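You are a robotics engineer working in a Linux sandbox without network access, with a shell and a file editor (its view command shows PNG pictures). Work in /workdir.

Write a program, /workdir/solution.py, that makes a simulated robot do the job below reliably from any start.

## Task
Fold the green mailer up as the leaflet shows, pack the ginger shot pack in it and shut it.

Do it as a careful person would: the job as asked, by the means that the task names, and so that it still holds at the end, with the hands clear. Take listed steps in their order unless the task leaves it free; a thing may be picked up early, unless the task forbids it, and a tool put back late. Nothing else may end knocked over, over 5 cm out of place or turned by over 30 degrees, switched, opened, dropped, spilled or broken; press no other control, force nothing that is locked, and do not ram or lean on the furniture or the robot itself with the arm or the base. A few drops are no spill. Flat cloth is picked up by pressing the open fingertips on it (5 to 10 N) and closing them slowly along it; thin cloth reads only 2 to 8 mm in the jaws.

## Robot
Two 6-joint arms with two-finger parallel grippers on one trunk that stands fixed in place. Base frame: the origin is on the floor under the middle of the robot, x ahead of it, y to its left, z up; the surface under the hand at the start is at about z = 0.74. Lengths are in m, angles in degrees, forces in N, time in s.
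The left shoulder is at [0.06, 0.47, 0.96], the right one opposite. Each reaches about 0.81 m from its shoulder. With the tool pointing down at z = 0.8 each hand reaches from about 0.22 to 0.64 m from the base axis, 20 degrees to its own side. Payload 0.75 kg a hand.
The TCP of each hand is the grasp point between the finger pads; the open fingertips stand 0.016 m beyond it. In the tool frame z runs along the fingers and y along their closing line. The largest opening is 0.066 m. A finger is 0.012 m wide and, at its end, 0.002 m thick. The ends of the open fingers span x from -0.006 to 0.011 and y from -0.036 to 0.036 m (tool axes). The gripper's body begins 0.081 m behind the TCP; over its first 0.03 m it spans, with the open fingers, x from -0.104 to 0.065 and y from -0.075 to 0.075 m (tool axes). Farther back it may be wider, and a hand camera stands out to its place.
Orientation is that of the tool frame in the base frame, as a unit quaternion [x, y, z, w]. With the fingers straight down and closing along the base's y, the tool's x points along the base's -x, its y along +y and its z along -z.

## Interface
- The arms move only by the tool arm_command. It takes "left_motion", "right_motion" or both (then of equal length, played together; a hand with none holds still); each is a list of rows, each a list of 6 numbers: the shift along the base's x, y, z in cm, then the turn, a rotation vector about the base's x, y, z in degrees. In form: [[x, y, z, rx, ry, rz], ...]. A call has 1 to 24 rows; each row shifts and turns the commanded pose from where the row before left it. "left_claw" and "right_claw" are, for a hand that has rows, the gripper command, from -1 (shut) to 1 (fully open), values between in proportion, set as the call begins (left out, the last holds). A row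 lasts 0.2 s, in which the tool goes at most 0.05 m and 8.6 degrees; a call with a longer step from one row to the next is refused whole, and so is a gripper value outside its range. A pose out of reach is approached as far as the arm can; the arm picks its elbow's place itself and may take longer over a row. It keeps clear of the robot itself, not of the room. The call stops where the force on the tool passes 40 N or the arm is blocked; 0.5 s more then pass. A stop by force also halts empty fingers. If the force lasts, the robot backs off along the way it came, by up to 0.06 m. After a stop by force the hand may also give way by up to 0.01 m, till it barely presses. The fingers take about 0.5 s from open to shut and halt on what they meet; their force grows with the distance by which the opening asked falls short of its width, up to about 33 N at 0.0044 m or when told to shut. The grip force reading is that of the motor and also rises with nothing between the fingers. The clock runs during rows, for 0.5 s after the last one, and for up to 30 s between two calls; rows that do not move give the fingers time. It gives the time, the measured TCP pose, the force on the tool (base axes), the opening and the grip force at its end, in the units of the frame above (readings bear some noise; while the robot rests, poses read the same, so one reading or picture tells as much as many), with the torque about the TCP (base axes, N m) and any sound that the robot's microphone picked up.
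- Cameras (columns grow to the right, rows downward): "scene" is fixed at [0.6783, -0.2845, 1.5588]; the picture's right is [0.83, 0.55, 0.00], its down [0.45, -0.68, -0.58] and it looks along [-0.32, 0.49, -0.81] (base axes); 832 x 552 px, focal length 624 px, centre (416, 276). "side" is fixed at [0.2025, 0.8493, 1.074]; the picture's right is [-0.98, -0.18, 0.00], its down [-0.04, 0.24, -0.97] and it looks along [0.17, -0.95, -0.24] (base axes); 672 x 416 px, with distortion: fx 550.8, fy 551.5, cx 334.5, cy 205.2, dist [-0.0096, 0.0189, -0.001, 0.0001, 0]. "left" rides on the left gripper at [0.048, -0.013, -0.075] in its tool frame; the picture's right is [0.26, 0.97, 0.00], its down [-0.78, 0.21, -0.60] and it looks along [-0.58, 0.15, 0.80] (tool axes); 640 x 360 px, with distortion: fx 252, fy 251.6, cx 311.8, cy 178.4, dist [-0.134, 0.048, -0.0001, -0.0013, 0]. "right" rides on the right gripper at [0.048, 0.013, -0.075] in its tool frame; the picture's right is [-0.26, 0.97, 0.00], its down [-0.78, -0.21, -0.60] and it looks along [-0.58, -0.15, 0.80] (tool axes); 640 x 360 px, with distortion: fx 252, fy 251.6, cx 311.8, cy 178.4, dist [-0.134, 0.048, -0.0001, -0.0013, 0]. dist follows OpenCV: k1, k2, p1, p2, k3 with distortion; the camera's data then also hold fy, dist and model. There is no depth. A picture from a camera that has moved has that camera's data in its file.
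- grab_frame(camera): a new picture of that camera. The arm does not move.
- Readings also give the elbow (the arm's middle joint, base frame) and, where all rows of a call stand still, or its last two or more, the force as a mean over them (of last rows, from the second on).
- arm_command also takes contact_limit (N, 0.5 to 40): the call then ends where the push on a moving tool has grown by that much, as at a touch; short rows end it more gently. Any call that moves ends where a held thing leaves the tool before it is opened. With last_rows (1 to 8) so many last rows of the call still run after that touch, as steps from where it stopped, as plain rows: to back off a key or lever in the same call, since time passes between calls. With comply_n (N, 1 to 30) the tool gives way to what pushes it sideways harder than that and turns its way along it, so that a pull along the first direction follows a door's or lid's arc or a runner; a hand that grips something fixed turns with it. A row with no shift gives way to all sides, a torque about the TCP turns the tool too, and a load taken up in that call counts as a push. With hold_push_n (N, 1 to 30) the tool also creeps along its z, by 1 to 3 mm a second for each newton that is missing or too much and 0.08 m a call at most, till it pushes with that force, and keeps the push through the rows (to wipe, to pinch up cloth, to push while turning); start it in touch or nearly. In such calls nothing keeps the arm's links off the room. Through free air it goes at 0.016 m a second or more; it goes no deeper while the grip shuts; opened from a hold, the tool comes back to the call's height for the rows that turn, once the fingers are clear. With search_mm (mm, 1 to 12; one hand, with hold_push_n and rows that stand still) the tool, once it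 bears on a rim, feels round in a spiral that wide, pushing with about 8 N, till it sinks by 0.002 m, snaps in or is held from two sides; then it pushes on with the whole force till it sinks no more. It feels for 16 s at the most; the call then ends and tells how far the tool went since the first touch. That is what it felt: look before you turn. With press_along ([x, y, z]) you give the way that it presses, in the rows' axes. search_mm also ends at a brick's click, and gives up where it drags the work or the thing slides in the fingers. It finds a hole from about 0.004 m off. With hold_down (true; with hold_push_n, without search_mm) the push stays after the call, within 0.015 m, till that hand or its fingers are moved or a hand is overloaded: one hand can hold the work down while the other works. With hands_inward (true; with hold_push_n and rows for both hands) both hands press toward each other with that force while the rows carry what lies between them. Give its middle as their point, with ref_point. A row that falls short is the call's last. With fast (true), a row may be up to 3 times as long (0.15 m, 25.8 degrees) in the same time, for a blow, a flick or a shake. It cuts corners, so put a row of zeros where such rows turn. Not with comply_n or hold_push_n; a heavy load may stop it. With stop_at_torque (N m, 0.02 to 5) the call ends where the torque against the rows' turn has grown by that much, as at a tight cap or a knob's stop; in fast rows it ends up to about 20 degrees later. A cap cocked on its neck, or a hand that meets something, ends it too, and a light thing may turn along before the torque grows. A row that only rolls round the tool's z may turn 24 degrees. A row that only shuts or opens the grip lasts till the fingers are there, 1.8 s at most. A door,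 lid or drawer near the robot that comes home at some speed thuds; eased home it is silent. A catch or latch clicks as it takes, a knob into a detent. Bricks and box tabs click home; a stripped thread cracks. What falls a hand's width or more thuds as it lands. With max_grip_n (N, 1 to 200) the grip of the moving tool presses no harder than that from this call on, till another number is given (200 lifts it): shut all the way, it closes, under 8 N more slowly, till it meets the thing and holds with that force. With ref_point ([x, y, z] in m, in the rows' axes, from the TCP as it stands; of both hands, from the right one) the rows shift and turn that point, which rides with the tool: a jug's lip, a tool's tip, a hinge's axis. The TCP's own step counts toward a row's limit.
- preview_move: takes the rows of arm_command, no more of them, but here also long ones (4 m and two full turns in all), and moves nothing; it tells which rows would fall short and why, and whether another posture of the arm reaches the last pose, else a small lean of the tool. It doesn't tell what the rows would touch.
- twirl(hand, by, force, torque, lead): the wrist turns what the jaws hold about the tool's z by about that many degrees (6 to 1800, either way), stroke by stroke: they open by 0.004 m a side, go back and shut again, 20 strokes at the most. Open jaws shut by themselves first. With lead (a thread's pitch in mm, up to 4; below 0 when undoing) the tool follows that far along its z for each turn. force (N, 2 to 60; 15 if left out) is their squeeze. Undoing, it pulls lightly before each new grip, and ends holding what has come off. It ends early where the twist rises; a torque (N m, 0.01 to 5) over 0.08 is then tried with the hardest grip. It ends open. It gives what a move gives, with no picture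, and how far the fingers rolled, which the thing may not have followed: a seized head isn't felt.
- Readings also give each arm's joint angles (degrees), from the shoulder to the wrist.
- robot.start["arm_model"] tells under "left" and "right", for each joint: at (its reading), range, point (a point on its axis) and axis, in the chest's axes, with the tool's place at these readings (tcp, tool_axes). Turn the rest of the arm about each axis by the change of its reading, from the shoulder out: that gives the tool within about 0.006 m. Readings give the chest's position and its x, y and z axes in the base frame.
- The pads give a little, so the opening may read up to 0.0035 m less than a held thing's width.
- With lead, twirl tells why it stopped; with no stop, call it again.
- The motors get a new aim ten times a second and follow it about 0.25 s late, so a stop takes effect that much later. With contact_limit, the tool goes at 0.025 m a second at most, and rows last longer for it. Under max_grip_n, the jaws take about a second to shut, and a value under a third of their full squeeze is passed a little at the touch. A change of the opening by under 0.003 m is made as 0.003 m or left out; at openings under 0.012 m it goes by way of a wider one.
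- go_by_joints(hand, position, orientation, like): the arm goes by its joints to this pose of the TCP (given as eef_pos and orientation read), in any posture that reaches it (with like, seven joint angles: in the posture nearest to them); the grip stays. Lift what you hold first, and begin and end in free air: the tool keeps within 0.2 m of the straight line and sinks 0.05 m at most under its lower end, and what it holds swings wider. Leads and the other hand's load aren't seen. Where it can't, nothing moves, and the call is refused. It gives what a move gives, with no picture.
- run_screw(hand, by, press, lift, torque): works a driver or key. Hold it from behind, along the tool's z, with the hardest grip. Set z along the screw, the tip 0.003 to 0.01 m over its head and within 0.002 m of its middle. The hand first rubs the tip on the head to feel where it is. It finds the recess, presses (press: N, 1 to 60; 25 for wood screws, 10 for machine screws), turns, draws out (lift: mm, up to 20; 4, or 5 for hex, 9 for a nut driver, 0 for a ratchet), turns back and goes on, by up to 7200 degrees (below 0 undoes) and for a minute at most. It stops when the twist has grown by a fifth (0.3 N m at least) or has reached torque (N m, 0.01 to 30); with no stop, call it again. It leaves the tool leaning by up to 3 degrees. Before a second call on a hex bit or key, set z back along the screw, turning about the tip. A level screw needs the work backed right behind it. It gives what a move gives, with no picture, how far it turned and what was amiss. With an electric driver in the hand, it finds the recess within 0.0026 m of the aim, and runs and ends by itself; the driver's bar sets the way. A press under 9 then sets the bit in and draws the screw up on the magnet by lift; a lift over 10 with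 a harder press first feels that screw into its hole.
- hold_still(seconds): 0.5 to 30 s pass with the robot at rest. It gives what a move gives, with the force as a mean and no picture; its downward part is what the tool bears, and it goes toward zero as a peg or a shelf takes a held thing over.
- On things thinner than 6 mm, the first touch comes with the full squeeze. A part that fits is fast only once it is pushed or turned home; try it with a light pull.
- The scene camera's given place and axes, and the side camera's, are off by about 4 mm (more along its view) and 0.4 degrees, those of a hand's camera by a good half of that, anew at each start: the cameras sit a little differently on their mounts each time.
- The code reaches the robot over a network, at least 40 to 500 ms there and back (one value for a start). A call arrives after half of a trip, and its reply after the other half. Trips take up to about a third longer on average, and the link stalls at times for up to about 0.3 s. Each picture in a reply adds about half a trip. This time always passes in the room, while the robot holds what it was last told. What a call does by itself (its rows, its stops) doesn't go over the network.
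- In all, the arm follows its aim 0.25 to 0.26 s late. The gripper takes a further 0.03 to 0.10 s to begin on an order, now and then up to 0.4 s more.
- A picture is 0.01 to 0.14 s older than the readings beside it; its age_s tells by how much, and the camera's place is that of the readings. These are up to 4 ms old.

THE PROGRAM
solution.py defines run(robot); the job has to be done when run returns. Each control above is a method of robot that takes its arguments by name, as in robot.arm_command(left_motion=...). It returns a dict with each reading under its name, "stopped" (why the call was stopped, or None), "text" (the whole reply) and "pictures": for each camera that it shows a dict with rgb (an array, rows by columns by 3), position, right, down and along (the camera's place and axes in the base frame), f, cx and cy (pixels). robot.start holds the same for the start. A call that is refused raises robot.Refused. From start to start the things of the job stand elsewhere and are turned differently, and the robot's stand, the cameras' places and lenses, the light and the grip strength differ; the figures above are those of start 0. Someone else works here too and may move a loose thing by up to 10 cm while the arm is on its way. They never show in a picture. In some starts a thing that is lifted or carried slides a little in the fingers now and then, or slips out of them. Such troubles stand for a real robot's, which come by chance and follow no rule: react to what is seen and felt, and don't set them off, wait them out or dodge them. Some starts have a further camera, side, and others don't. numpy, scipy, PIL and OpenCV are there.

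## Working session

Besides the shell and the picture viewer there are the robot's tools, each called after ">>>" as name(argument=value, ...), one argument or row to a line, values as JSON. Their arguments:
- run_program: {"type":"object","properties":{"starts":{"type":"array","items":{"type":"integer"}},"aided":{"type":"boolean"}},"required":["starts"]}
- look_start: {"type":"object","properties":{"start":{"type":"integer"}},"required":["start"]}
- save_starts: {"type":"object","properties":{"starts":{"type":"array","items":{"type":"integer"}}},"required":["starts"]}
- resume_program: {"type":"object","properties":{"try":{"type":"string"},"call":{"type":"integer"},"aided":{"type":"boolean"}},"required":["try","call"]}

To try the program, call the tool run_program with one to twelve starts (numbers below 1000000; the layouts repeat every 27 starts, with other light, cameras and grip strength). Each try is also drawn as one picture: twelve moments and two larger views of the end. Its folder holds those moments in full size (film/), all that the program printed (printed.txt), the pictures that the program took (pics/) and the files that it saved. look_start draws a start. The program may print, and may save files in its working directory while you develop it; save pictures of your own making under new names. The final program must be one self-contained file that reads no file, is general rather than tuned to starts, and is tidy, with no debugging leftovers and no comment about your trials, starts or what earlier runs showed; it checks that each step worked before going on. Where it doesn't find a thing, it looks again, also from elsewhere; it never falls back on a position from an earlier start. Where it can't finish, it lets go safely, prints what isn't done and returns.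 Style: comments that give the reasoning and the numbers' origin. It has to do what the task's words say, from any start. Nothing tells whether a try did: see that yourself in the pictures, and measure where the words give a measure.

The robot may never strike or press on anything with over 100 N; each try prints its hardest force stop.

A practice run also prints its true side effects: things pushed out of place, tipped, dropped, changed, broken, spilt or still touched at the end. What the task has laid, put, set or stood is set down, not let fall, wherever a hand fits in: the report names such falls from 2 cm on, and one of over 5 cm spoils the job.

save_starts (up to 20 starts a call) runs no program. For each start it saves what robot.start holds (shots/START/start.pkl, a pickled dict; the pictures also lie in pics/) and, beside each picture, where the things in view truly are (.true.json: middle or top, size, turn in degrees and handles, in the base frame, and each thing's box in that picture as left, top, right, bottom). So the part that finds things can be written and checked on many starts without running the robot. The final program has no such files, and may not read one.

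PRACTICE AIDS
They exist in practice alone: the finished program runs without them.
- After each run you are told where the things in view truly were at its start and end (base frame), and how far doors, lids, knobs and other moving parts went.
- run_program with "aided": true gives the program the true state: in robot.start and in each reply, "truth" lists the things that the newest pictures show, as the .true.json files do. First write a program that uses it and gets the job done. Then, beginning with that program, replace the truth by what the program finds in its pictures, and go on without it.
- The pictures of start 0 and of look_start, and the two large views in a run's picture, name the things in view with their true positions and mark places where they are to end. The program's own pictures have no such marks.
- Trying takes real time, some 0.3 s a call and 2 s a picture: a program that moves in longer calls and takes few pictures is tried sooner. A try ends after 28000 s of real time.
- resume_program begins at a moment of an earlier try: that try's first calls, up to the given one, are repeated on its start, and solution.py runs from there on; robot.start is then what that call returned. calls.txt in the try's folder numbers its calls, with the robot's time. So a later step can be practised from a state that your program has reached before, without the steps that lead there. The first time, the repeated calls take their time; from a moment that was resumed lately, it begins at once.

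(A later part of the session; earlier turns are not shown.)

```bash
cd /workdir; cat src/p3_vision*
```

```text
# ---------------------------------------------------------------- vision

class View:
    """A picture without distortion, its pixels sorted by colour, and where it was taken from."""

    BORDER = 50     # room for the corners, which move outwards as the distortion goes

    def __init__(self, name, picture, q=None, fingers=()):
        self.name, self.q, self.f = name, q, picture["f"]
        self.given = (np.array(picture["position"]) * 1000,
                      nearest_rotation(np.column_stack([picture[k] for k in ("right", "down", "along")])))
        self.position, self.axes = self.given
        self.slack = np.ones(6)
        # The robot's pixel coordinates begin at a pixel's corner, OpenCV's at its middle.
        centre = vec(picture["cx"], picture["cy"]) - 0.5
        self.centre = centre + self.BORDER
        before = np.array([[self.f, 0, centre[0]], [0, picture.get("fy", self.f), centre[1]], [0, 0, 1]])
        after = np.array([[self.f, 0, self.centre[0]], [0, self.f, self.centre[1]], [0, 0, 1]])
        self.size = np.array(picture["rgb"].shape[1::-1]) + 2 * self.BORDER
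        maps = cv2.initUndistortRectifyMap(before, np.array(picture.get("dist", np.zeros(5)), float), None,
                                           after, tuple(self.size.tolist()), cv2.CV_32FC1)
        rgb = cv2.remap(cv2.GaussianBlur(picture["rgb"].astype(np.float32), (0, 0), 0.8), *maps, cv2.INTER_LINEAR)
        # A hand's own fingers shine with the wood's colour, so they are blacked out.
        for finger in fingers:
            rgb[self.hull(finger)] = 0
        self.sort_colours(rgb)

    def sort_colours(self, rgb):
        """Colours are told by log(G/R) and log(B/G), counted from the wood's to cancel the cast.

        There the card lies at (0.65, 0.05), the pack's yellow at (0, -0.75) and all greys at
        (0.2, 0.25). Dark grey is the robot, which may hide anything and so counts for nothing.
        """
        logs = np.log(rgb + 6)
        a, b, light = logs[..., 1] - logs[..., 0] + 0.28, logs[..., 2] - logs[..., 1] + 0.39, rgb[..., 1]
        for radius in (0.15, 0.1):
            wood = (np.hypot(a, b) < radius) & (light > 35)
            if wood.sum() > 3000:
                a, b = a - np.median(a[wood]), b - np.median(b[wood])
        wood_light = np.median(light[wood]) if wood.sum() > 3000 else 110
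        green = (a > 0.4) & (light > 14)
        self.wood = (np.abs(a) < 0.13) & (np.abs(b) < 0.16) & (light > 22)
        # In bright light the yellow's red and green are clipped, which makes it paler.
        self.yellow = (b < -0.28) & (a < 0.3) & (light > 25) | (b < -0.1) & ~green & (light > 225)
        white = ~green & (b > 0.12) & (light > wood_light * 1.1)
        self.card = green.astype(np.int8) - (self.wood | white)
        self.pack = 2 * self.yellow.astype(np.int8) + white - 2 * (self.wood | green).astype(np.int8)
        self.find_edges(a, rgb[..., 1] - rgb[..., 0])

    def find_edges(self, chroma, excess):
        """Where card meets wood or white, to a fraction of a pixel, with the outward normals."""
        contours = cv2.findContours((chroma > 0.36).astype(np.uint8), cv2.RETR_LIST, cv2.CHAIN_APPROX_NONE)[0]
        pixels = np.vstack([c[::2, 0] for c in contours if len(c) > 25] + [np.zeros((1, 2), int)])
        smooth = cv2.GaussianBlur(chroma, (0, 0), 1.5)
        normals = -np.stack(np.gradient(smooth)[::-1], -1)[pixels[:, 1], pixels[:, 0]]
        normals /= norm(normals, axis=1)[:, None] + 1e-9
        across = (pixels[:, None] + normals[:, None] * np.arange(-4, 4.1, 0.5)[:, None]).transpose(2, 0, 1)[::-1]
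        kind = map_coordinates(self.card, across, order=0)
        good = (kind[:, :3] > 0).all(1) & (kind[:, -3:] < 0).all(1)
        # G - R mixes linearly in a blurred edge, so its mean across the edge tells where that is.
        profile = map_coordinates(excess, across, order=1)
        inside, outside = profile[:, :3].mean(1, keepdims=True), profile[:, -3:].mean(1, keepdims=True)
        share = np.clip((profile - outside) / np.maximum(inside - outside, 1), 0, 1)
        self.edges = (pixels + normals * (share.sum(1, keepdims=True) / 2 - 4.25))[good]
        self.normals = normals[good]

    def project(self, points):
        local = (points - self.position) @ self.axes
        return self.centre + self.f * local[..., :2] / np.maximum(local[..., 2:], 1), local[..., 2]

    def sample(self, image, points):
        """The image's value at each point; zero outside the picture."""
        pixels, depth = self.project(points)
        pixels = np.clip(np.round(pixels), 0, self.size - 1).astype(int)
        return image[pixels[..., 1], pixels[..., 0]] * (depth > 5)

    def cover(self, faces):
        """The pixels that these faces cover."""
        mask = np.zeros(self.size[::-1], np.uint8)
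        for face in faces:
            pixels, depth = self.project(face)
            if (depth > 10).sum() > 2:
                cv2.fillPoly(mask, [np.round(pixels[depth > 10] * 16).astype(np.int32)], 1, shift=4)
        return mask

    def hull(self, points):
        """The pixels that a convex body covers."""
        pixels, depth = self.project(points)
        mask = np.zeros(self.size[::-1], np.uint8)
        if depth.min() > 10:
            cv2.fillConvexPoly(mask, cv2.convexHull(np.round(pixels * 16).astype(np.int32)), 1, shift=4)
        return mask > 0

    def votes(self, mailer):
        """How many pixels under the model speak for it, and how many against."""
        under = self.card[self.cover(mailer.faces(self.position)) > 0]
        return vec(np.count_nonzero(under > 0), np.count_nonzero(under < 0))

    def match(self, mailer, reach):
        """Pair the picture's edges with the model's outline.

        Gives each pair's distance in pixels, the pixels per mm there, and how the distance changes
        with the mailer's state and with a shift and turn of the camera.
        """
        R, t = mailer.frames()
        faces = mailer.faces(self.position)
        points = np.vstack(faces)
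        along = np.vstack([directions @ Ri.T for (_, directions), Ri in zip(RIMS, R)])
        points += along * 0.7
        pixels, depth = self.project(points)
        tangents = self.project(points + along)[0] - pixels
        facing = np.sign(np.einsum("ij,ij->i", R[:, :, 2], self.position - t))[OWNER]
        normals = tangents[:, ::-1] * [-1, 1] * (facing / (norm(tangents, axis=1) + 1e-9))[:, None]
        beyond = np.round(pixels + 2.5 * normals).astype(int)
        outline = np.flatnonzero((depth > 15) & (beyond >= 0).all(1) & (beyond < self.size).all(1))
        outline = outline[self.cover(faces)[beyond[outline, 1], beyond[outline, 0]] == 0]
        if len(outline) == 0 or len(self.edges) == 0:
            return np.zeros(0), np.ones(0), np.zeros((0, len(mailer.state))), np.zeros((0, 6))
        # A difference in direction counts as a distance, so that corners pair with the right side.
        weight = 5 + 2 * reach * self.f / np.median(depth[outline])
        tree = cKDTree(np.c_[pixels[outline], normals[outline] * weight])
        nearest = outline[tree.query(np.c_[self.edges, self.normals * weight])[1]]
        scale, offset = self.f / depth[nearest], pixels[nearest] - self.edges
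        good = ((norm(offset, axis=1) < (3 * reach + 2) * scale + 2)
                & (np.einsum("ij,ij->i", normals[nearest], self.normals) > 0.8))
        i, scale = nearest[good], scale[good]
        slant = -np.einsum("ij,ij->i", normals[i], pixels[i] - self.centre) / self.f
        gradient = np.c_[normals[i], slant] * scale[:, None] @ self.axes.T
        axes, pivots = np.einsum("ijk,ik->ij", R, AXES), np.einsum("ijk,ik->ij", R, PIVOTS) + t
        by_angle = np.cross(points[i], gradient) @ axes.T - gradient @ np.cross(axes, pivots).T
        return (np.einsum("ij,ij->i", normals[i], offset[good]), scale,
                np.c_[gradient[:, :2], rad(by_angle) * MOVED_BY[OWNER[i]]],
                -np.c_[gradient, np.cross(points[i] - self.position, gradient)])


def fit(views, guess, spread, start=None, reaches=(6, 4, 2.5, 1.5, 1, 0.7, 0.5, 0.5)):
    """Fit the mailer, and each camera within its slack, to the edges: robust Gauss-Newton.

    Gives the mailer and the covariance of its state and of the cameras' corrections.
    """
    n = len(guess.state)
    placed = [(view.position, view.axes) for view in views]
    prior = np.concatenate([spread] + [view.slack for view in views]) ** -2.0
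    x = np.zeros(len(prior))
    if start is not None:
        x[:n] = start.state - guess.state
    for reach in reaches:
        H, g = np.diag(prior), prior * x
        for k, view in enumerate(views):
            error, scale, by_state, by_camera = view.match(Mailer(guess.state + x[:n]), reach)
            # Neighbouring edge points share their errors, so each counts as a fifth of a measurement.
            weight = 0.2 / ((reach * scale) ** 2 + 0.4 ** 2 + error ** 2)
            J, columns = np.c_[by_state, by_camera], np.r_[:n, n + 6 * k:n + 6 * k + 6]
            H[np.ix_(columns, columns)] += J.T @ (J * weight[:, None])
            g[columns] += J.T @ (weight * error)
        x -= np.linalg.solve(H, g)
        for view, (position, axes), change in zip(views, placed, x[n:].reshape(-1, 6)):
            view.position, view.axes = position + change[:3], expm(change[3:]) @ axes
    return Mailer(guess.state + x[:n]), np.linalg.inv(H)


def search(score, middle, extent, step, rounds=4):
    """The (x, y, turn) with the best score: a grid, then finer grids round its best point."""
    best, extent, step = np.array(middle, float), np.array(extent, float), np.array(step, float)
    for _ in range(rounds):
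        xs, ys, turns = (c + s * np.arange(-int(e / s), int(e / s) + 1) for c, e, s in zip(best, extent, step))
        shifts = np.array([(x, y, 0) for x in xs for y in ys])
        scores = np.array([score(shifts, turn) for turn in turns])
        i, j = np.unravel_index(scores.argmax(), scores.shape)
        best, extent, step = vec(*shifts[j, :2], turns[i]), step * 1.01, step / 2
    return best


def find_mailer(views, mailer, extent):
    """Slide the mailer, folded as it is, to where it covers most card and least wood."""
    points = mailer.at((0, 0, 0)).points()[::3]

    def score(shifts, turn):
        placed = shifts[:, None] + points @ yaw(turn).T
        return sum(view.sample(view.card, placed).sum(1) for view in views)

    return mailer.at(search(score, mailer.pose, extent, (16, 16, 10)))


def doubt(views, mailer):
    """The share of bare wood under the model; 1 if hardly any card is there. White may be print or pack."""
    card = wood = 0
    for view in views:
        faces = mailer.faces(view.position)
        # From very near, the card's brown cut edge fills much of the picture and would pass for wood.
        if norm(np.vstack(faces) - view.position, axis=1).min() > 55:
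            under = view.cover(faces) > 0
            card, wood = card + np.count_nonzero(view.card[under] > 0), wood + np.count_nonzero(view.wood[under])
    return wood / (card + wood) if card > 2000 else 1.0


def sweep_creases(views, mailer, spread):
    """Try each crease whose angle is in doubt over its range, and keep what the pixels favour."""
    best = Mailer(mailer.state)
    for name, sigma in zip(list(PANELS)[1:], spread):
        if sigma >= 8:
            trials = []
            for change in np.linspace(-3, 3, 19):
                best[name] = max(mailer[name] + change * sigma, 0)
                card, other = sum(view.votes(best) for view in views)
                trials.append((card - other - 15 * change ** 2, best[name]))
            best[name] = max(trials)[1]
    return best


def pack_points(spacing):
    """Points of the pack, without the pale strip low on its long sides, which looks like wood."""
    xs, ys = (np.linspace(-1, 1, int(size / spacing) + 2) * size / 2 for size in PACK_SIZE[:2])
    return np.array([p for x in xs for y in ys for p in ((x, y, PACK_SIZE[2]), (x, y, 11), (x, y / 2, 0))]) + UP * TABLE


def pack_cover(view, pose):
    return view.hull(pack_points(200) @ yaw(pose[2]).T + vec(*pose[:2], 0))


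def find_pack(views, middle, extent):
    """The pack's (x, y, heading), or None: a coarse search, then its outline is moved to fit."""
    points = pack_points(20)

    def score(shifts, turn):
        placed = shifts[:, None] + points @ yaw(turn).T
        return sum((2 * view.sample(view.yellow, placed).astype(int) - view.sample(view.wood, placed)).sum(1)
                   for view in views)

    def overlap(pose):
        return sum(view.pack[pack_cover(view, pose)].sum() for view in views)

    pose = search(score, (*middle, 0), (*extent, 90), (16, 16, 15), rounds=2)
    best = overlap(pose)
    for step in (6, 6, 6, 3, 3, 3, 1.5, 1.5, 0.7, 0.7):
        # Along, across, round its middle and round either end.
        for along, across, turn in np.array([(1, 0, 0), (0, 1, 0), (0, 0, 1), (0, 0.5, 0.5), (0, 0.5, -0.5)]) * step:
            move = yaw(pose[2]) @ vec(along, across, turn)
            best, pose = max((best, pose), *((overlap(p), p) for p in (pose + move, pose - move)), key=lambda pair: pair[0])
    # Seen whole, over half of the pack is yellow and next to nothing in its outline is wood.
    for view in views:
        mask = pack_cover(view, pose)
        if mask.sum() > 300 and view.yellow[mask].mean() > 0.35 and view.wood[mask].mean() < 0.2:
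            return pose
    return None


Sample = namedtuple("Sample", "view blank position axes whiten")


class Calibration:
    """Finds the errors of the arms and of the scene camera from pictures of the flat blank.

    Each picture tells where its camera is relative to the blank. The blank's place is unknown
    too, once for each place where it has lain.
    """

    SCENE_SPREAD = np.repeat([5, 0.008], 3)
    SLOP = np.repeat([0.5, 0.003], 3)       # what the arms' error model leaves unexplained

    def __init__(self, arms):
        self.arms, self.scene = arms, np.zeros(6)
        self.blanks, self.samples = [], []

    def values(self):
        return np.concatenate([self.arms[LEFT].calibration, self.arms[RIGHT].calibration, self.scene, *self.blanks])

    def adopt(self, x):
        self.arms[LEFT].calibration, self.arms[RIGHT].calibration, self.scene = x[:18], x[18:36], x[36:42]
        self.blanks = list(x[42:].reshape(-1, 3))

    def camera(self, view, x=None):
        x = self.values() if x is None else x
        if view.name == "scene":
            return view.given[0] + x[36:39], expm(x[39:42]) @ view.given[1]
        return self.arms[view.name].camera(view.q, *view.given, x[:18] if view.name == LEFT else x[18:36])

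    def add(self, view):
        """Measure a picture against the blank's newest place, if enough of its outline is seen."""
        view.slack = np.repeat([20, 0.1], 3) if view.name in SIDE else self.SCENE_SPREAD * 2
        blank = find_mailer([view], Mailer().at(self.blanks[-1]), (50, 50, 11))
        fixed = np.full(len(blank.state), 1e-3)
        _, covariance = fit([view], blank, fixed, reaches=(15, 10, 7, 5, 3, 2, 1, 0.7, 0.5, 0.5))
        if doubt([view], blank) < 0.04 and len(view.match(blank, 0.5)[0]) > 120:
            into = np.kron(np.eye(2), blank.axes.T)
            covariance = into @ covariance[-6:, -6:] @ into.T + np.diag(self.SLOP ** 2) * (view.name in SIDE)
            self.samples.append(Sample(view, len(self.blanks) - 1, blank.axes.T @ (view.position - blank.centre),
                                       blank.axes.T @ view.axes, np.linalg.inv(np.linalg.cholesky(covariance))))

    def misfits(self, x):
        """For each picture, six differences between prediction and measurement in standard deviations."""
        rows = []
        for view, k, position, axes, whiten in self.samples:
            blank = Mailer().at(x[42 + 3 * k:45 + 3 * k])
            p, R = self.camera(view, x)
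            rows.append(whiten @ np.r_[blank.axes.T @ (p - blank.centre) - position, logm(blank.axes.T @ R @ axes.T)])
        return np.reshape(rows, (-1, 6))

    def solve(self):
        """Least squares, dropping the worst picture for as long as one clearly does not fit."""
        spread = np.r_[Arm.SPREAD, Arm.SPREAD, self.SCENE_SPREAD]
        while self.samples:
            self.adopt(least_squares(lambda x: np.r_[self.misfits(x).ravel(), x[:42] / spread], self.values(),
                                     x_scale=np.r_[spread, [5, 5, 1] * len(self.blanks)], loss="soft_l1",
                                     f_scale=2, ftol=1e-4, max_nfev=20).x)
            misfit = np.sqrt((self.misfits(self.values()) ** 2).mean(1))
            if misfit.max() < 3:
                return
            del self.samples[misfit.argmax()]
```

```bash
cd /workdir; cat src/p1_geometry* src/p4_worker*; ls runs/077_start172 runs/077_start172/pics | head -70
```

```text
"""Fold a roll-end mailer from its flat blank, put the ginger shot pack in it and shut it.

Lengths are in mm, angles in degrees (joint angles in radians), forces in N.

The mailer is modelled as 17 stiff panels on creases, and that model is fitted to the outline
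of the green card in the pictures. The flat blank first serves as a calibration target, since
the fingertips lie up to 2 cm from where the motors read them. Then one hand holds the card
down while the other folds it, in the leaflet's order. Every fold is looked at afterwards and
is made again if it did not take.

Folds are written in the mailer's frame: X towards the lid, Y to its left, z up from the table.
They are written for the left hand and mirrored for the right, so Y points to the hand's side.
"""
from collections import namedtuple
from contextlib import suppress

import cv2
import numpy as np
from numpy.linalg import norm
from scipy.ndimage import map_coordinates
from scipy.optimize import least_squares
from scipy.spatial import cKDTree

LEFT, RIGHT = "left", "right"
SIDE = {LEFT: 1, RIGHT: -1}
OTHER = {LEFT: RIGHT, RIGHT: LEFT}
TABLE = 740.0
UP = np.array([0.0, 0.0, 1.0])
DOWN = np.diag([-1.0, 1.0, -1.0])
rad, deg = np.radians, np.degrees


class Trouble(Exception):
    """A step cannot be finished as planned."""


class OutOfReach(Trouble):
    """No posture of the arm reaches a pose."""


# ---------------------------------------------------------------- rotations

def vec(*values):
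    return np.array(values, float)


def expm(rotation_vector):
    return cv2.Rodrigues(np.asarray(rotation_vector, float))[0]


def logm(R):
    v = vec(R[2, 1] - R[1, 2], R[0, 2] - R[2, 0], R[1, 0] - R[0, 1]) / 2
    cosine = (np.trace(R) - 1) / 2
    if cosine < -0.99:
        return cv2.Rodrigues(R)[0][:, 0]
    return v * np.arctan2(norm(v), cosine) / max(norm(v), 1e-12)


def from_quaternion(q):
    v = np.asarray(q[:3], float)
    return expm(v / max(norm(v), 1e-12) * 2 * np.arctan2(norm(v), q[3]))


def nearest_rotation(M):
    u, _, v = np.linalg.svd(M)
    return u @ v


def yaw(angle):
    return expm(UP * rad(angle))


def heading(angle):
    return vec(np.cos(rad(angle)), np.sin(rad(angle)), 0)


def wrap(angle, period=360):
    return (angle + period / 2) % period - period / 2


def tool(lean_x, lean_y, x_heading):
    """Fingers down, the wrist leaning towards +X and +Y, the tool's x along the heading."""
    return expm(rad([-lean_y, lean_x, 0])) @ yaw(x_heading - 180) @ DOWN


def lookup(key, table):
    """Interpolate the other columns of a table by its first."""
    columns = np.array(table, float).T
    return [np.interp(key, columns[0], column) for column in columns[1:]]


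# ---------------------------------------------------------------- the mailer

Panel = namedtuple("Panel", "parent pivot axis outline")
CARD = 2.9          # thickness; the creases lie in the middle of it
WALL_X = 52.5       # the creases of the front and back walls
PACK_SIZE = vec(125, 54, 36)


def blank_panels():
    """The blank as measured in close pictures. The base's 'crease' is its turn on the table."""
    def symmetric(half):
        return half + [(x, -y) for x, y in half[::-1]]

    panels = {
        "base": Panel(None, (0, 0), UP, symmetric([(52.5, 88.2), (-52.5, 88.2)])),
        "front": Panel("base", (-52.5, 0), vec(0, 1, 0), symmetric(
            [(-52.5, 85), (-100.3, 85), (-100.3, 10.5), (-92.8, 7.5), (-89.8, 0.5)])),
        "back": Panel("base", (52.5, 0), vec(0, -1, 0), symmetric([(100.6, 85), (52.5, 85)])),
        "lid": Panel("back", (100.6, 0), vec(0, -1, 0), symmetric([(202.3, 77.2), (100.6, 77.2)])),
        "tuck": Panel("lid", (202.3, 0), vec(0, -1, 0), symmetric(
            [(244.2, 52), (242.7, 60), (238.3, 66.5), (232, 70.8), (224, 72.4), (202.3, 72.4)])),
    }
    ear = [(98, 85), (96, 108.5), (81.7, 132.6), (59, 132.6), (56, 129), (56, 85)]
    for hand, side in SIDE.items():
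        for name, parent, crease, outline in (
                ("back ear", "back", 85, ear),
                ("front ear", "front", 85, [(-x, y) for x, y in ear[::-1]]),
                ("outer", "base", 88.2, [(53.5, 88.2), (53.5, 136.2), (-53.5, 136.2), (-53.5, 88.2)]),
                ("top", hand + " outer", 136.2, [(50.3, 136.2), (49.8, 143.1), (-49.8, 143.1), (-50.3, 136.2)]),
                ("inner", hand + " top", 143.1, [(49.8, 143.1), (46.3, 187.7), (-46.3, 187.7), (-49.8, 143.1)]),
                ("wing", "lid", 77.2, [(194.7, 77.2), (180.9, 115.4), (146, 115.4), (125.4, 104),
                                       (112.7, 94.6), (105.2, 84.5), (102, 77.2)])):
            outline = [(x, y * side) for x, y in outline[::side]]
            panels[f"{hand} {name}"] = Panel(parent, (0, crease * side), vec(side, 0, 0), outline)
    return panels


def rim(outline, spacing):
    """Points along an anticlockwise outline, corners included, and its direction at each."""
    corners = np.c_[outline, np.full(len(outline), CARD / 2)]
    points, directions = [], []
    for a, b in zip(corners, np.roll(corners, -1, 0)):
        count = int(norm(b - a) / spacing) + 1
        points += list(np.linspace(a, b, count, endpoint=False))
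        directions += [(b - a) / norm(b - a)] * count
    return np.array(points), np.array(directions)


def ancestors(name):
    return [name] + ancestors(PANELS[name].parent) if name else []


PANELS = blank_panels()
INDEX = {name: i for i, name in enumerate(PANELS)}
PIVOTS = np.array([(*panel.pivot, CARD / 2) for panel in PANELS.values()])
AXES = np.array([panel.axis for panel in PANELS.values()])
MOVED_BY = np.array([[crease in ancestors(name) for crease in PANELS] for name in PANELS])
RIMS = [rim(panel.outline, 3) for panel in PANELS.values()]
OWNER = np.concatenate([[i] * len(points) for i, (points, _) in enumerate(RIMS)])


class Mailer:
    """The mailer's place and folds: state holds x, y and one angle for each panel."""

    def __init__(self, state=None):
        self.state = np.zeros(2 + len(PANELS)) if state is None else np.array(state, float)

    def __getitem__(self, name):
        return self.state[2 + INDEX[name]]

    def __setitem__(self, name, angle):
        self.state[2 + INDEX[name]] = angle

    @property
    def pose(self):
        return self.state[:3].copy()

    @property
    def centre(self):
        return vec(*self.state[:2], TABLE)

    @property
    def axes(self):
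        return yaw(self["base"])

    def at(self, pose):
        return Mailer([*pose, *self.state[3:]])

    def frames(self):
        R, t = np.empty((len(PANELS), 3, 3)), np.empty((len(PANELS), 3))
        for i, panel in enumerate(PANELS.values()):
            j = INDEX.get(panel.parent)
            R0, t0 = (np.eye(3), self.centre) if j is None else (R[j], t[j])
            turn = expm(panel.axis * rad(self.state[2 + i]))
            R[i], t[i] = R0 @ turn, t0 + R0 @ (PIVOTS[i] - turn @ PIVOTS[i])
        return R, t

    def faces(self, eye):
        """For each panel, the rim of the face that is turned to the eye."""
        return [points @ R.T + t + R[:, 2] * np.sign(R[:, 2] @ (eye - t)) * CARD / 2
                for (points, _), R, t in zip(RIMS, *self.frames())]

    def points(self):
        """Points spread over all panels."""
        return np.vstack([face.mean(0) + (face[::4] - face.mean(0)) * scale
                          for face in self.faces(self.centre + UP * 500) for scale in (0.95, 0.55)])


# ---------------------------------------------------------------- moving and looking

Pose = namedtuple("Pose", "p R force")      # of a TCP in the base frame, with the force it exerts
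Fit = namedtuple("Fit", "doubt mailer spread")
NO_FORCE = np.zeros(3)


class Worker:
    """Moves the hands relative to the mailer and keeps track of it."""

    REACH = 590     # shoulder to wrist; the links add up to 606

    def __init__(self, robot):
        self.robot = robot
        self.arms = {hand: Arm(robot.start, hand) for hand in SIDE}
        self.calibration = Calibration(self.arms)
        self.mailer = Mailer().at((340, 40, 0))
        self.spread = np.full(len(PANELS) - 1, 0.3)     # how well each crease's angle is known
        self.views, self.clicks, self.last_moved = [], 0, RIGHT

    def call(self, name, **arguments):
        reply = getattr(self.robot, name)(**arguments)
        self.clicks += str(reply.get("heard", "")).count("click")
        if name != "grab_frame":
            for arm in self.arms.values():
                arm.read(reply)
        return reply

    def wait(self, seconds):
        self.call("hold_still", seconds=seconds)

    def at(self, hand, point, R, ref=TIP, force=NO_FORCE, frame=None):
        """The pose that puts the tool's point ref at a point of the mailer's (mirrored) frame."""
        frame = frame or self.mailer
        mirror = np.diag([1.0, SIDE[hand], 1.0])
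        axes = frame.axes @ mirror
        return Pose(frame.centre + axes @ (np.asarray(point, float) - R @ ref), axes @ R @ mirror, axes @ force)

    def where(self, hand, ref=TIP):
        """Where the tool's point ref has truly got to, in the mailer's (mirrored) frame."""
        mirror = np.diag([1.0, SIDE[hand], 1.0])
        p, R = self.arms[hand].true(self.arms[hand].q)
        return mirror @ self.mailer.axes.T @ (p + R @ mirror @ ref - self.mailer.centre)

    def now(self, hand, shift=NO_FORCE, force=NO_FORCE):
        """The pose last aimed for, shifted and with another force."""
        p, R = self.arms[hand].true(self.arms[hand].goal)
        axes = self.mailer.axes @ np.diag([1.0, SIDE[hand], 1.0])
        return Pose(p + axes @ shift, R, axes @ force)

    def reaches(self, hand, poses, spare=22):
        """Whether the arm gets to these poses with neither its elbow nor its wrist straight."""
        arm = self.arms[hand]
        try:
            postures = [arm.posture(p, R) for p, R, _ in poses]
        except OutOfReach:
            return False
        return all(arm.stretch(q) < self.REACH - spare and q[4] > rad(16) for q in postures)

    def clears(self, poses, mailer):
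        """Whether the gripper's body stays off the card in these poses."""
        card = cKDTree(np.vstack([mailer.points(), *mailer.faces(mailer.centre + UP * 500)]))
        return all(card.query(BODY @ R.T + p)[0].min() > 25 for p, R, _ in poses)

    def move(self, hand, *poses, **options):
        self.move_together({hand: poses}, **options)

    def move_together(self, paths, step=15, turn=5, **options):
        """Straight lines through the poses, in rows of at most step mm, turn degrees and 4 N."""
        last = {hand: Pose(*self.arms[hand].true(self.arms[hand].goal), self.arms[hand].force) for hand in paths}
        joints = {hand: [(self.arms[hand].goal, None)] for hand in paths}
        for targets in zip(*paths.values()):
            changes = [(b.p - a.p, logm(b.R @ a.R.T), b.force - a.force) for a, b in zip(last.values(), targets)]
            count = max(int(np.ceil(max(norm(p) / step, deg(norm(r)) / turn, norm(f) / 4, 0.5))) for p, r, f in changes)
            for hand, (p, r, f) in zip(paths, changes):
                arm, a = self.arms[hand], last[hand]
                for t in np.arange(1, count + 1) / count:
                    q = arm.check(arm.solve(a.p + p * t, expm(r * t) @ a.R, joints[hand][-1][0]))
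                    joints[hand].append((q, a.force + f * t))
            last = dict(zip(paths, targets))
        self.play({hand: path[1:] for hand, path in joints.items()}, **options)

    def swing(self, poses, **options):
        """Go joint by joint through free air: the way to roll a wrist the long way round."""
        goals = {hand: self.arms[hand].posture(pose.p, pose.R) for hand, pose in poses.items()}
        count = 1 + int(max((deg(np.abs(q - self.arms[hand].goal)) / [3, 3, 4, 7, 7, 8]).max()
                            for hand, q in goals.items()))
        self.play({hand: [(q, NO_FORCE) for q in np.linspace(self.arms[hand].goal, goal, count + 1)[1:]]
                   for hand, goal in goals.items()}, **options)

    def play(self, paths, opening=None, still=1, touching=False, carrying=False, **options):
        """Send joint paths as rows. Only moves that end touching nothing teach the arms' filters."""
        begun = {hand: self.arms[hand].goal for hand in paths}
        self.last_moved = next(iter(paths))
        steps = list(zip(*paths.values()))
        rows = []
        for step in steps + steps[-1:] * still:
            row = np.array([self.arms[hand].row(*target) for hand, target in zip(paths, step)])
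            parts = 1 + int(max(norm(row[:, :3], axis=1).max() / 4.9, norm(row[:, 3:], axis=1).max() / 8.5))
            rows += [row / parts] * parts
        for hand, path in paths.items():
            arm = self.arms[hand]
            if opening is not None:
                arm.claw, options[hand + "_claw"] = opening, opening / FULL * 2 - 1
            arm.trail.append(([begun[hand]] + [q for q, _ in path], arm.claw))
        for chunk in np.array_split(np.round(rows, 5), -(-len(rows) // 24)):
            motions = {hand + "_motion": chunk[:, i].tolist() for i, hand in enumerate(paths)}
            stopped = self.call("arm_command", **motions, **options)["stopped"]
            if stopped:
                # A stop takes the push out of both arms, also of the one that holds the work.
                holding = {hand: (arm.goal, arm.force) for hand, arm in self.arms.items() if hand not in paths}
                for arm in self.arms.values():
                    arm.restart()
                if "left the tool" not in stopped:
                    raise Trouble(stopped)
                if carrying:
                    self.arms[RIGHT].trail = []
                    raise Trouble("the pack has slipped out of the fingers")
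                # Card that was only leaning on both fingers has come free: go on from here.
                for hand, (q, force) in holding.items():
                    self.play({hand: [(q, force * share) for share in (0.3, 0.65, 1)]}, touching=True)
                nearest = np.argmin([sum(norm(q - self.arms[hand].q) for hand, (q, _) in zip(paths, step))
                                     for step in steps])
                return self.play({hand: path[nearest:] for hand, path in paths.items()}, None, still, True)
        for hand in paths:
            arm = self.arms[hand]
            # The arm gives about 1.5 mm for each newton, so this is noticed well before a force stop.
            if arm.astray() > 15:
                raise Trouble(f"the {hand} hand has not got to where it was sent")
            if not touching and not arm.force.any():
                arm.learn(np.abs(arm.goal - begun[hand]).max())
                _, y, z = self.where(hand)
                if z > 170 or y > 150 and z > 55:
                    arm.trail = []

    def grip(self, hand, opening, still=3, **options):
        """Set the fingers and give them time, letting go of any push."""
        self.move(hand, self.now(hand), opening=opening, still=still, touching=True, **options)

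    def lean(self, hand, force):
        self.move(hand, self.now(hand, force=vec(*force)), touching=True)

    def post(self, hand, R=None):
        """Where a hand waits beside the mailer: clear of every fold, its camera on the work."""
        p, watching, _ = self.at(hand, (-10, 205, 135), tool(0, 18, 90), frame=self.mailer.at((*self.mailer.pose[:2], 0)))
        R = watching if R is None else R
        return Pose(p + (watching - R) @ TIP, R, NO_FORCE)

    def enter(self, hand, *poses, opening=None):
        """From its post: turn the hand there, then go in."""
        self.swing({hand: self.post(hand, poses[0].R)}, opening=opening)
        self.move(hand, *poses, step=28, turn=7)

    def leave(self, *hands):
        self.move_together({hand: [self.post(hand, self.now(hand).R)] for hand in hands}, step=28)
        self.swing({hand: self.post(hand) for hand in hands}, opening=FULL)

    def picture(self, name):
        picture = self.call("grab_frame", camera=name)["pictures"][name]
        arm = self.arms.get(name)
        view = View(name, picture, arm.q, arm.fingers()) if arm else View(name, picture)
        view.position, view.axes = self.calibration.camera(view)
        view.slack = Calibration.SLOP * (2 if name in SIDE and self.arms[name].force.any() else 0.7)
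        return view

    def expect(self, name, angle, spread):
        self.mailer[name], self.spread[INDEX[name] - 1] = angle, spread

    def look(self, shift=4):
        """Fit the mailer to new pictures; it is expected within about shift mm of where it was.

        If that fits badly, it may have been moved; if that is not it either, any fold may have changed.
        """
        self.views = views = [self.picture(name) for name in (LEFT, RIGHT, "scene")]
        placed = [(view.position, view.axes) for view in views]
        best = Fit(1, self.mailer, self.spread)
        for extent, loose, enough in (((2 * shift, 2 * shift, 0), 0, 0.025), ((130, 130, 45), 0, 0.05), ((30, 30, 10), 15, 0)):
            for view, place in zip(views, placed):
                view.position, view.axes = place
            spread = np.maximum(self.spread, loose)
            guess = find_mailer(views, self.mailer.at(best.mailer.pose), extent) if extent[0] > 8 else self.mailer
            mailer, covariance = fit(views, guess, np.r_[shift, shift, shift / 2, spread], sweep_creases(views, guess, spread))
            left = np.maximum(2 * np.sqrt(np.diag(covariance))[3:len(mailer.state)], 1.5)
            found = Fit(doubt(views, mailer), mailer, np.minimum(spread, left))
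            if found.doubt < best.doubt * 0.6:
                best = found
            if best.doubt < enough:
                break
        if best.doubt > 0.12:
            raise Trouble("the mailer is not seen as it should be")
        self.mailer, self.spread = best.mailer, best.spread


runs/077_start172:
calls.txt
film
film.png
log.txt
pics
printed.txt
rec.pkl
solution.py

runs/077_start172/pics:
000_left.json
000_left.png
000_right.json
000_right.png
000_scene.json
000_scene.png
000_side.json
000_side.png
002_left.json
002_left.png
003_right.json
003_right.png
004_scene.json
004_scene.png
007_scene.json
007_scene.png
009_left.json
009_left.png
012_left.json
012_left.png
014_left.json
014_left.png
017_left.json
017_left.png
021_left.json
021_left.png
023_left.json
023_left.png
026_right.json
026_right.png
028_right.json
028_right.png
031_right.json
031_right.png
036_right.json
036_right.png
039_right.json
039_right.png
041_left.json
041_left.png
042_right.json
042_right.png
043_scene.json
043_scene.png
045_scene.json
045_scene.png
047_left.json
047_left.png
050_left.json
050_left.png
052_left.json
052_left.png
055_left.json
055_left.png
059_left.json
059_left.png
061_left.json
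061_left.png
064_right.json
```

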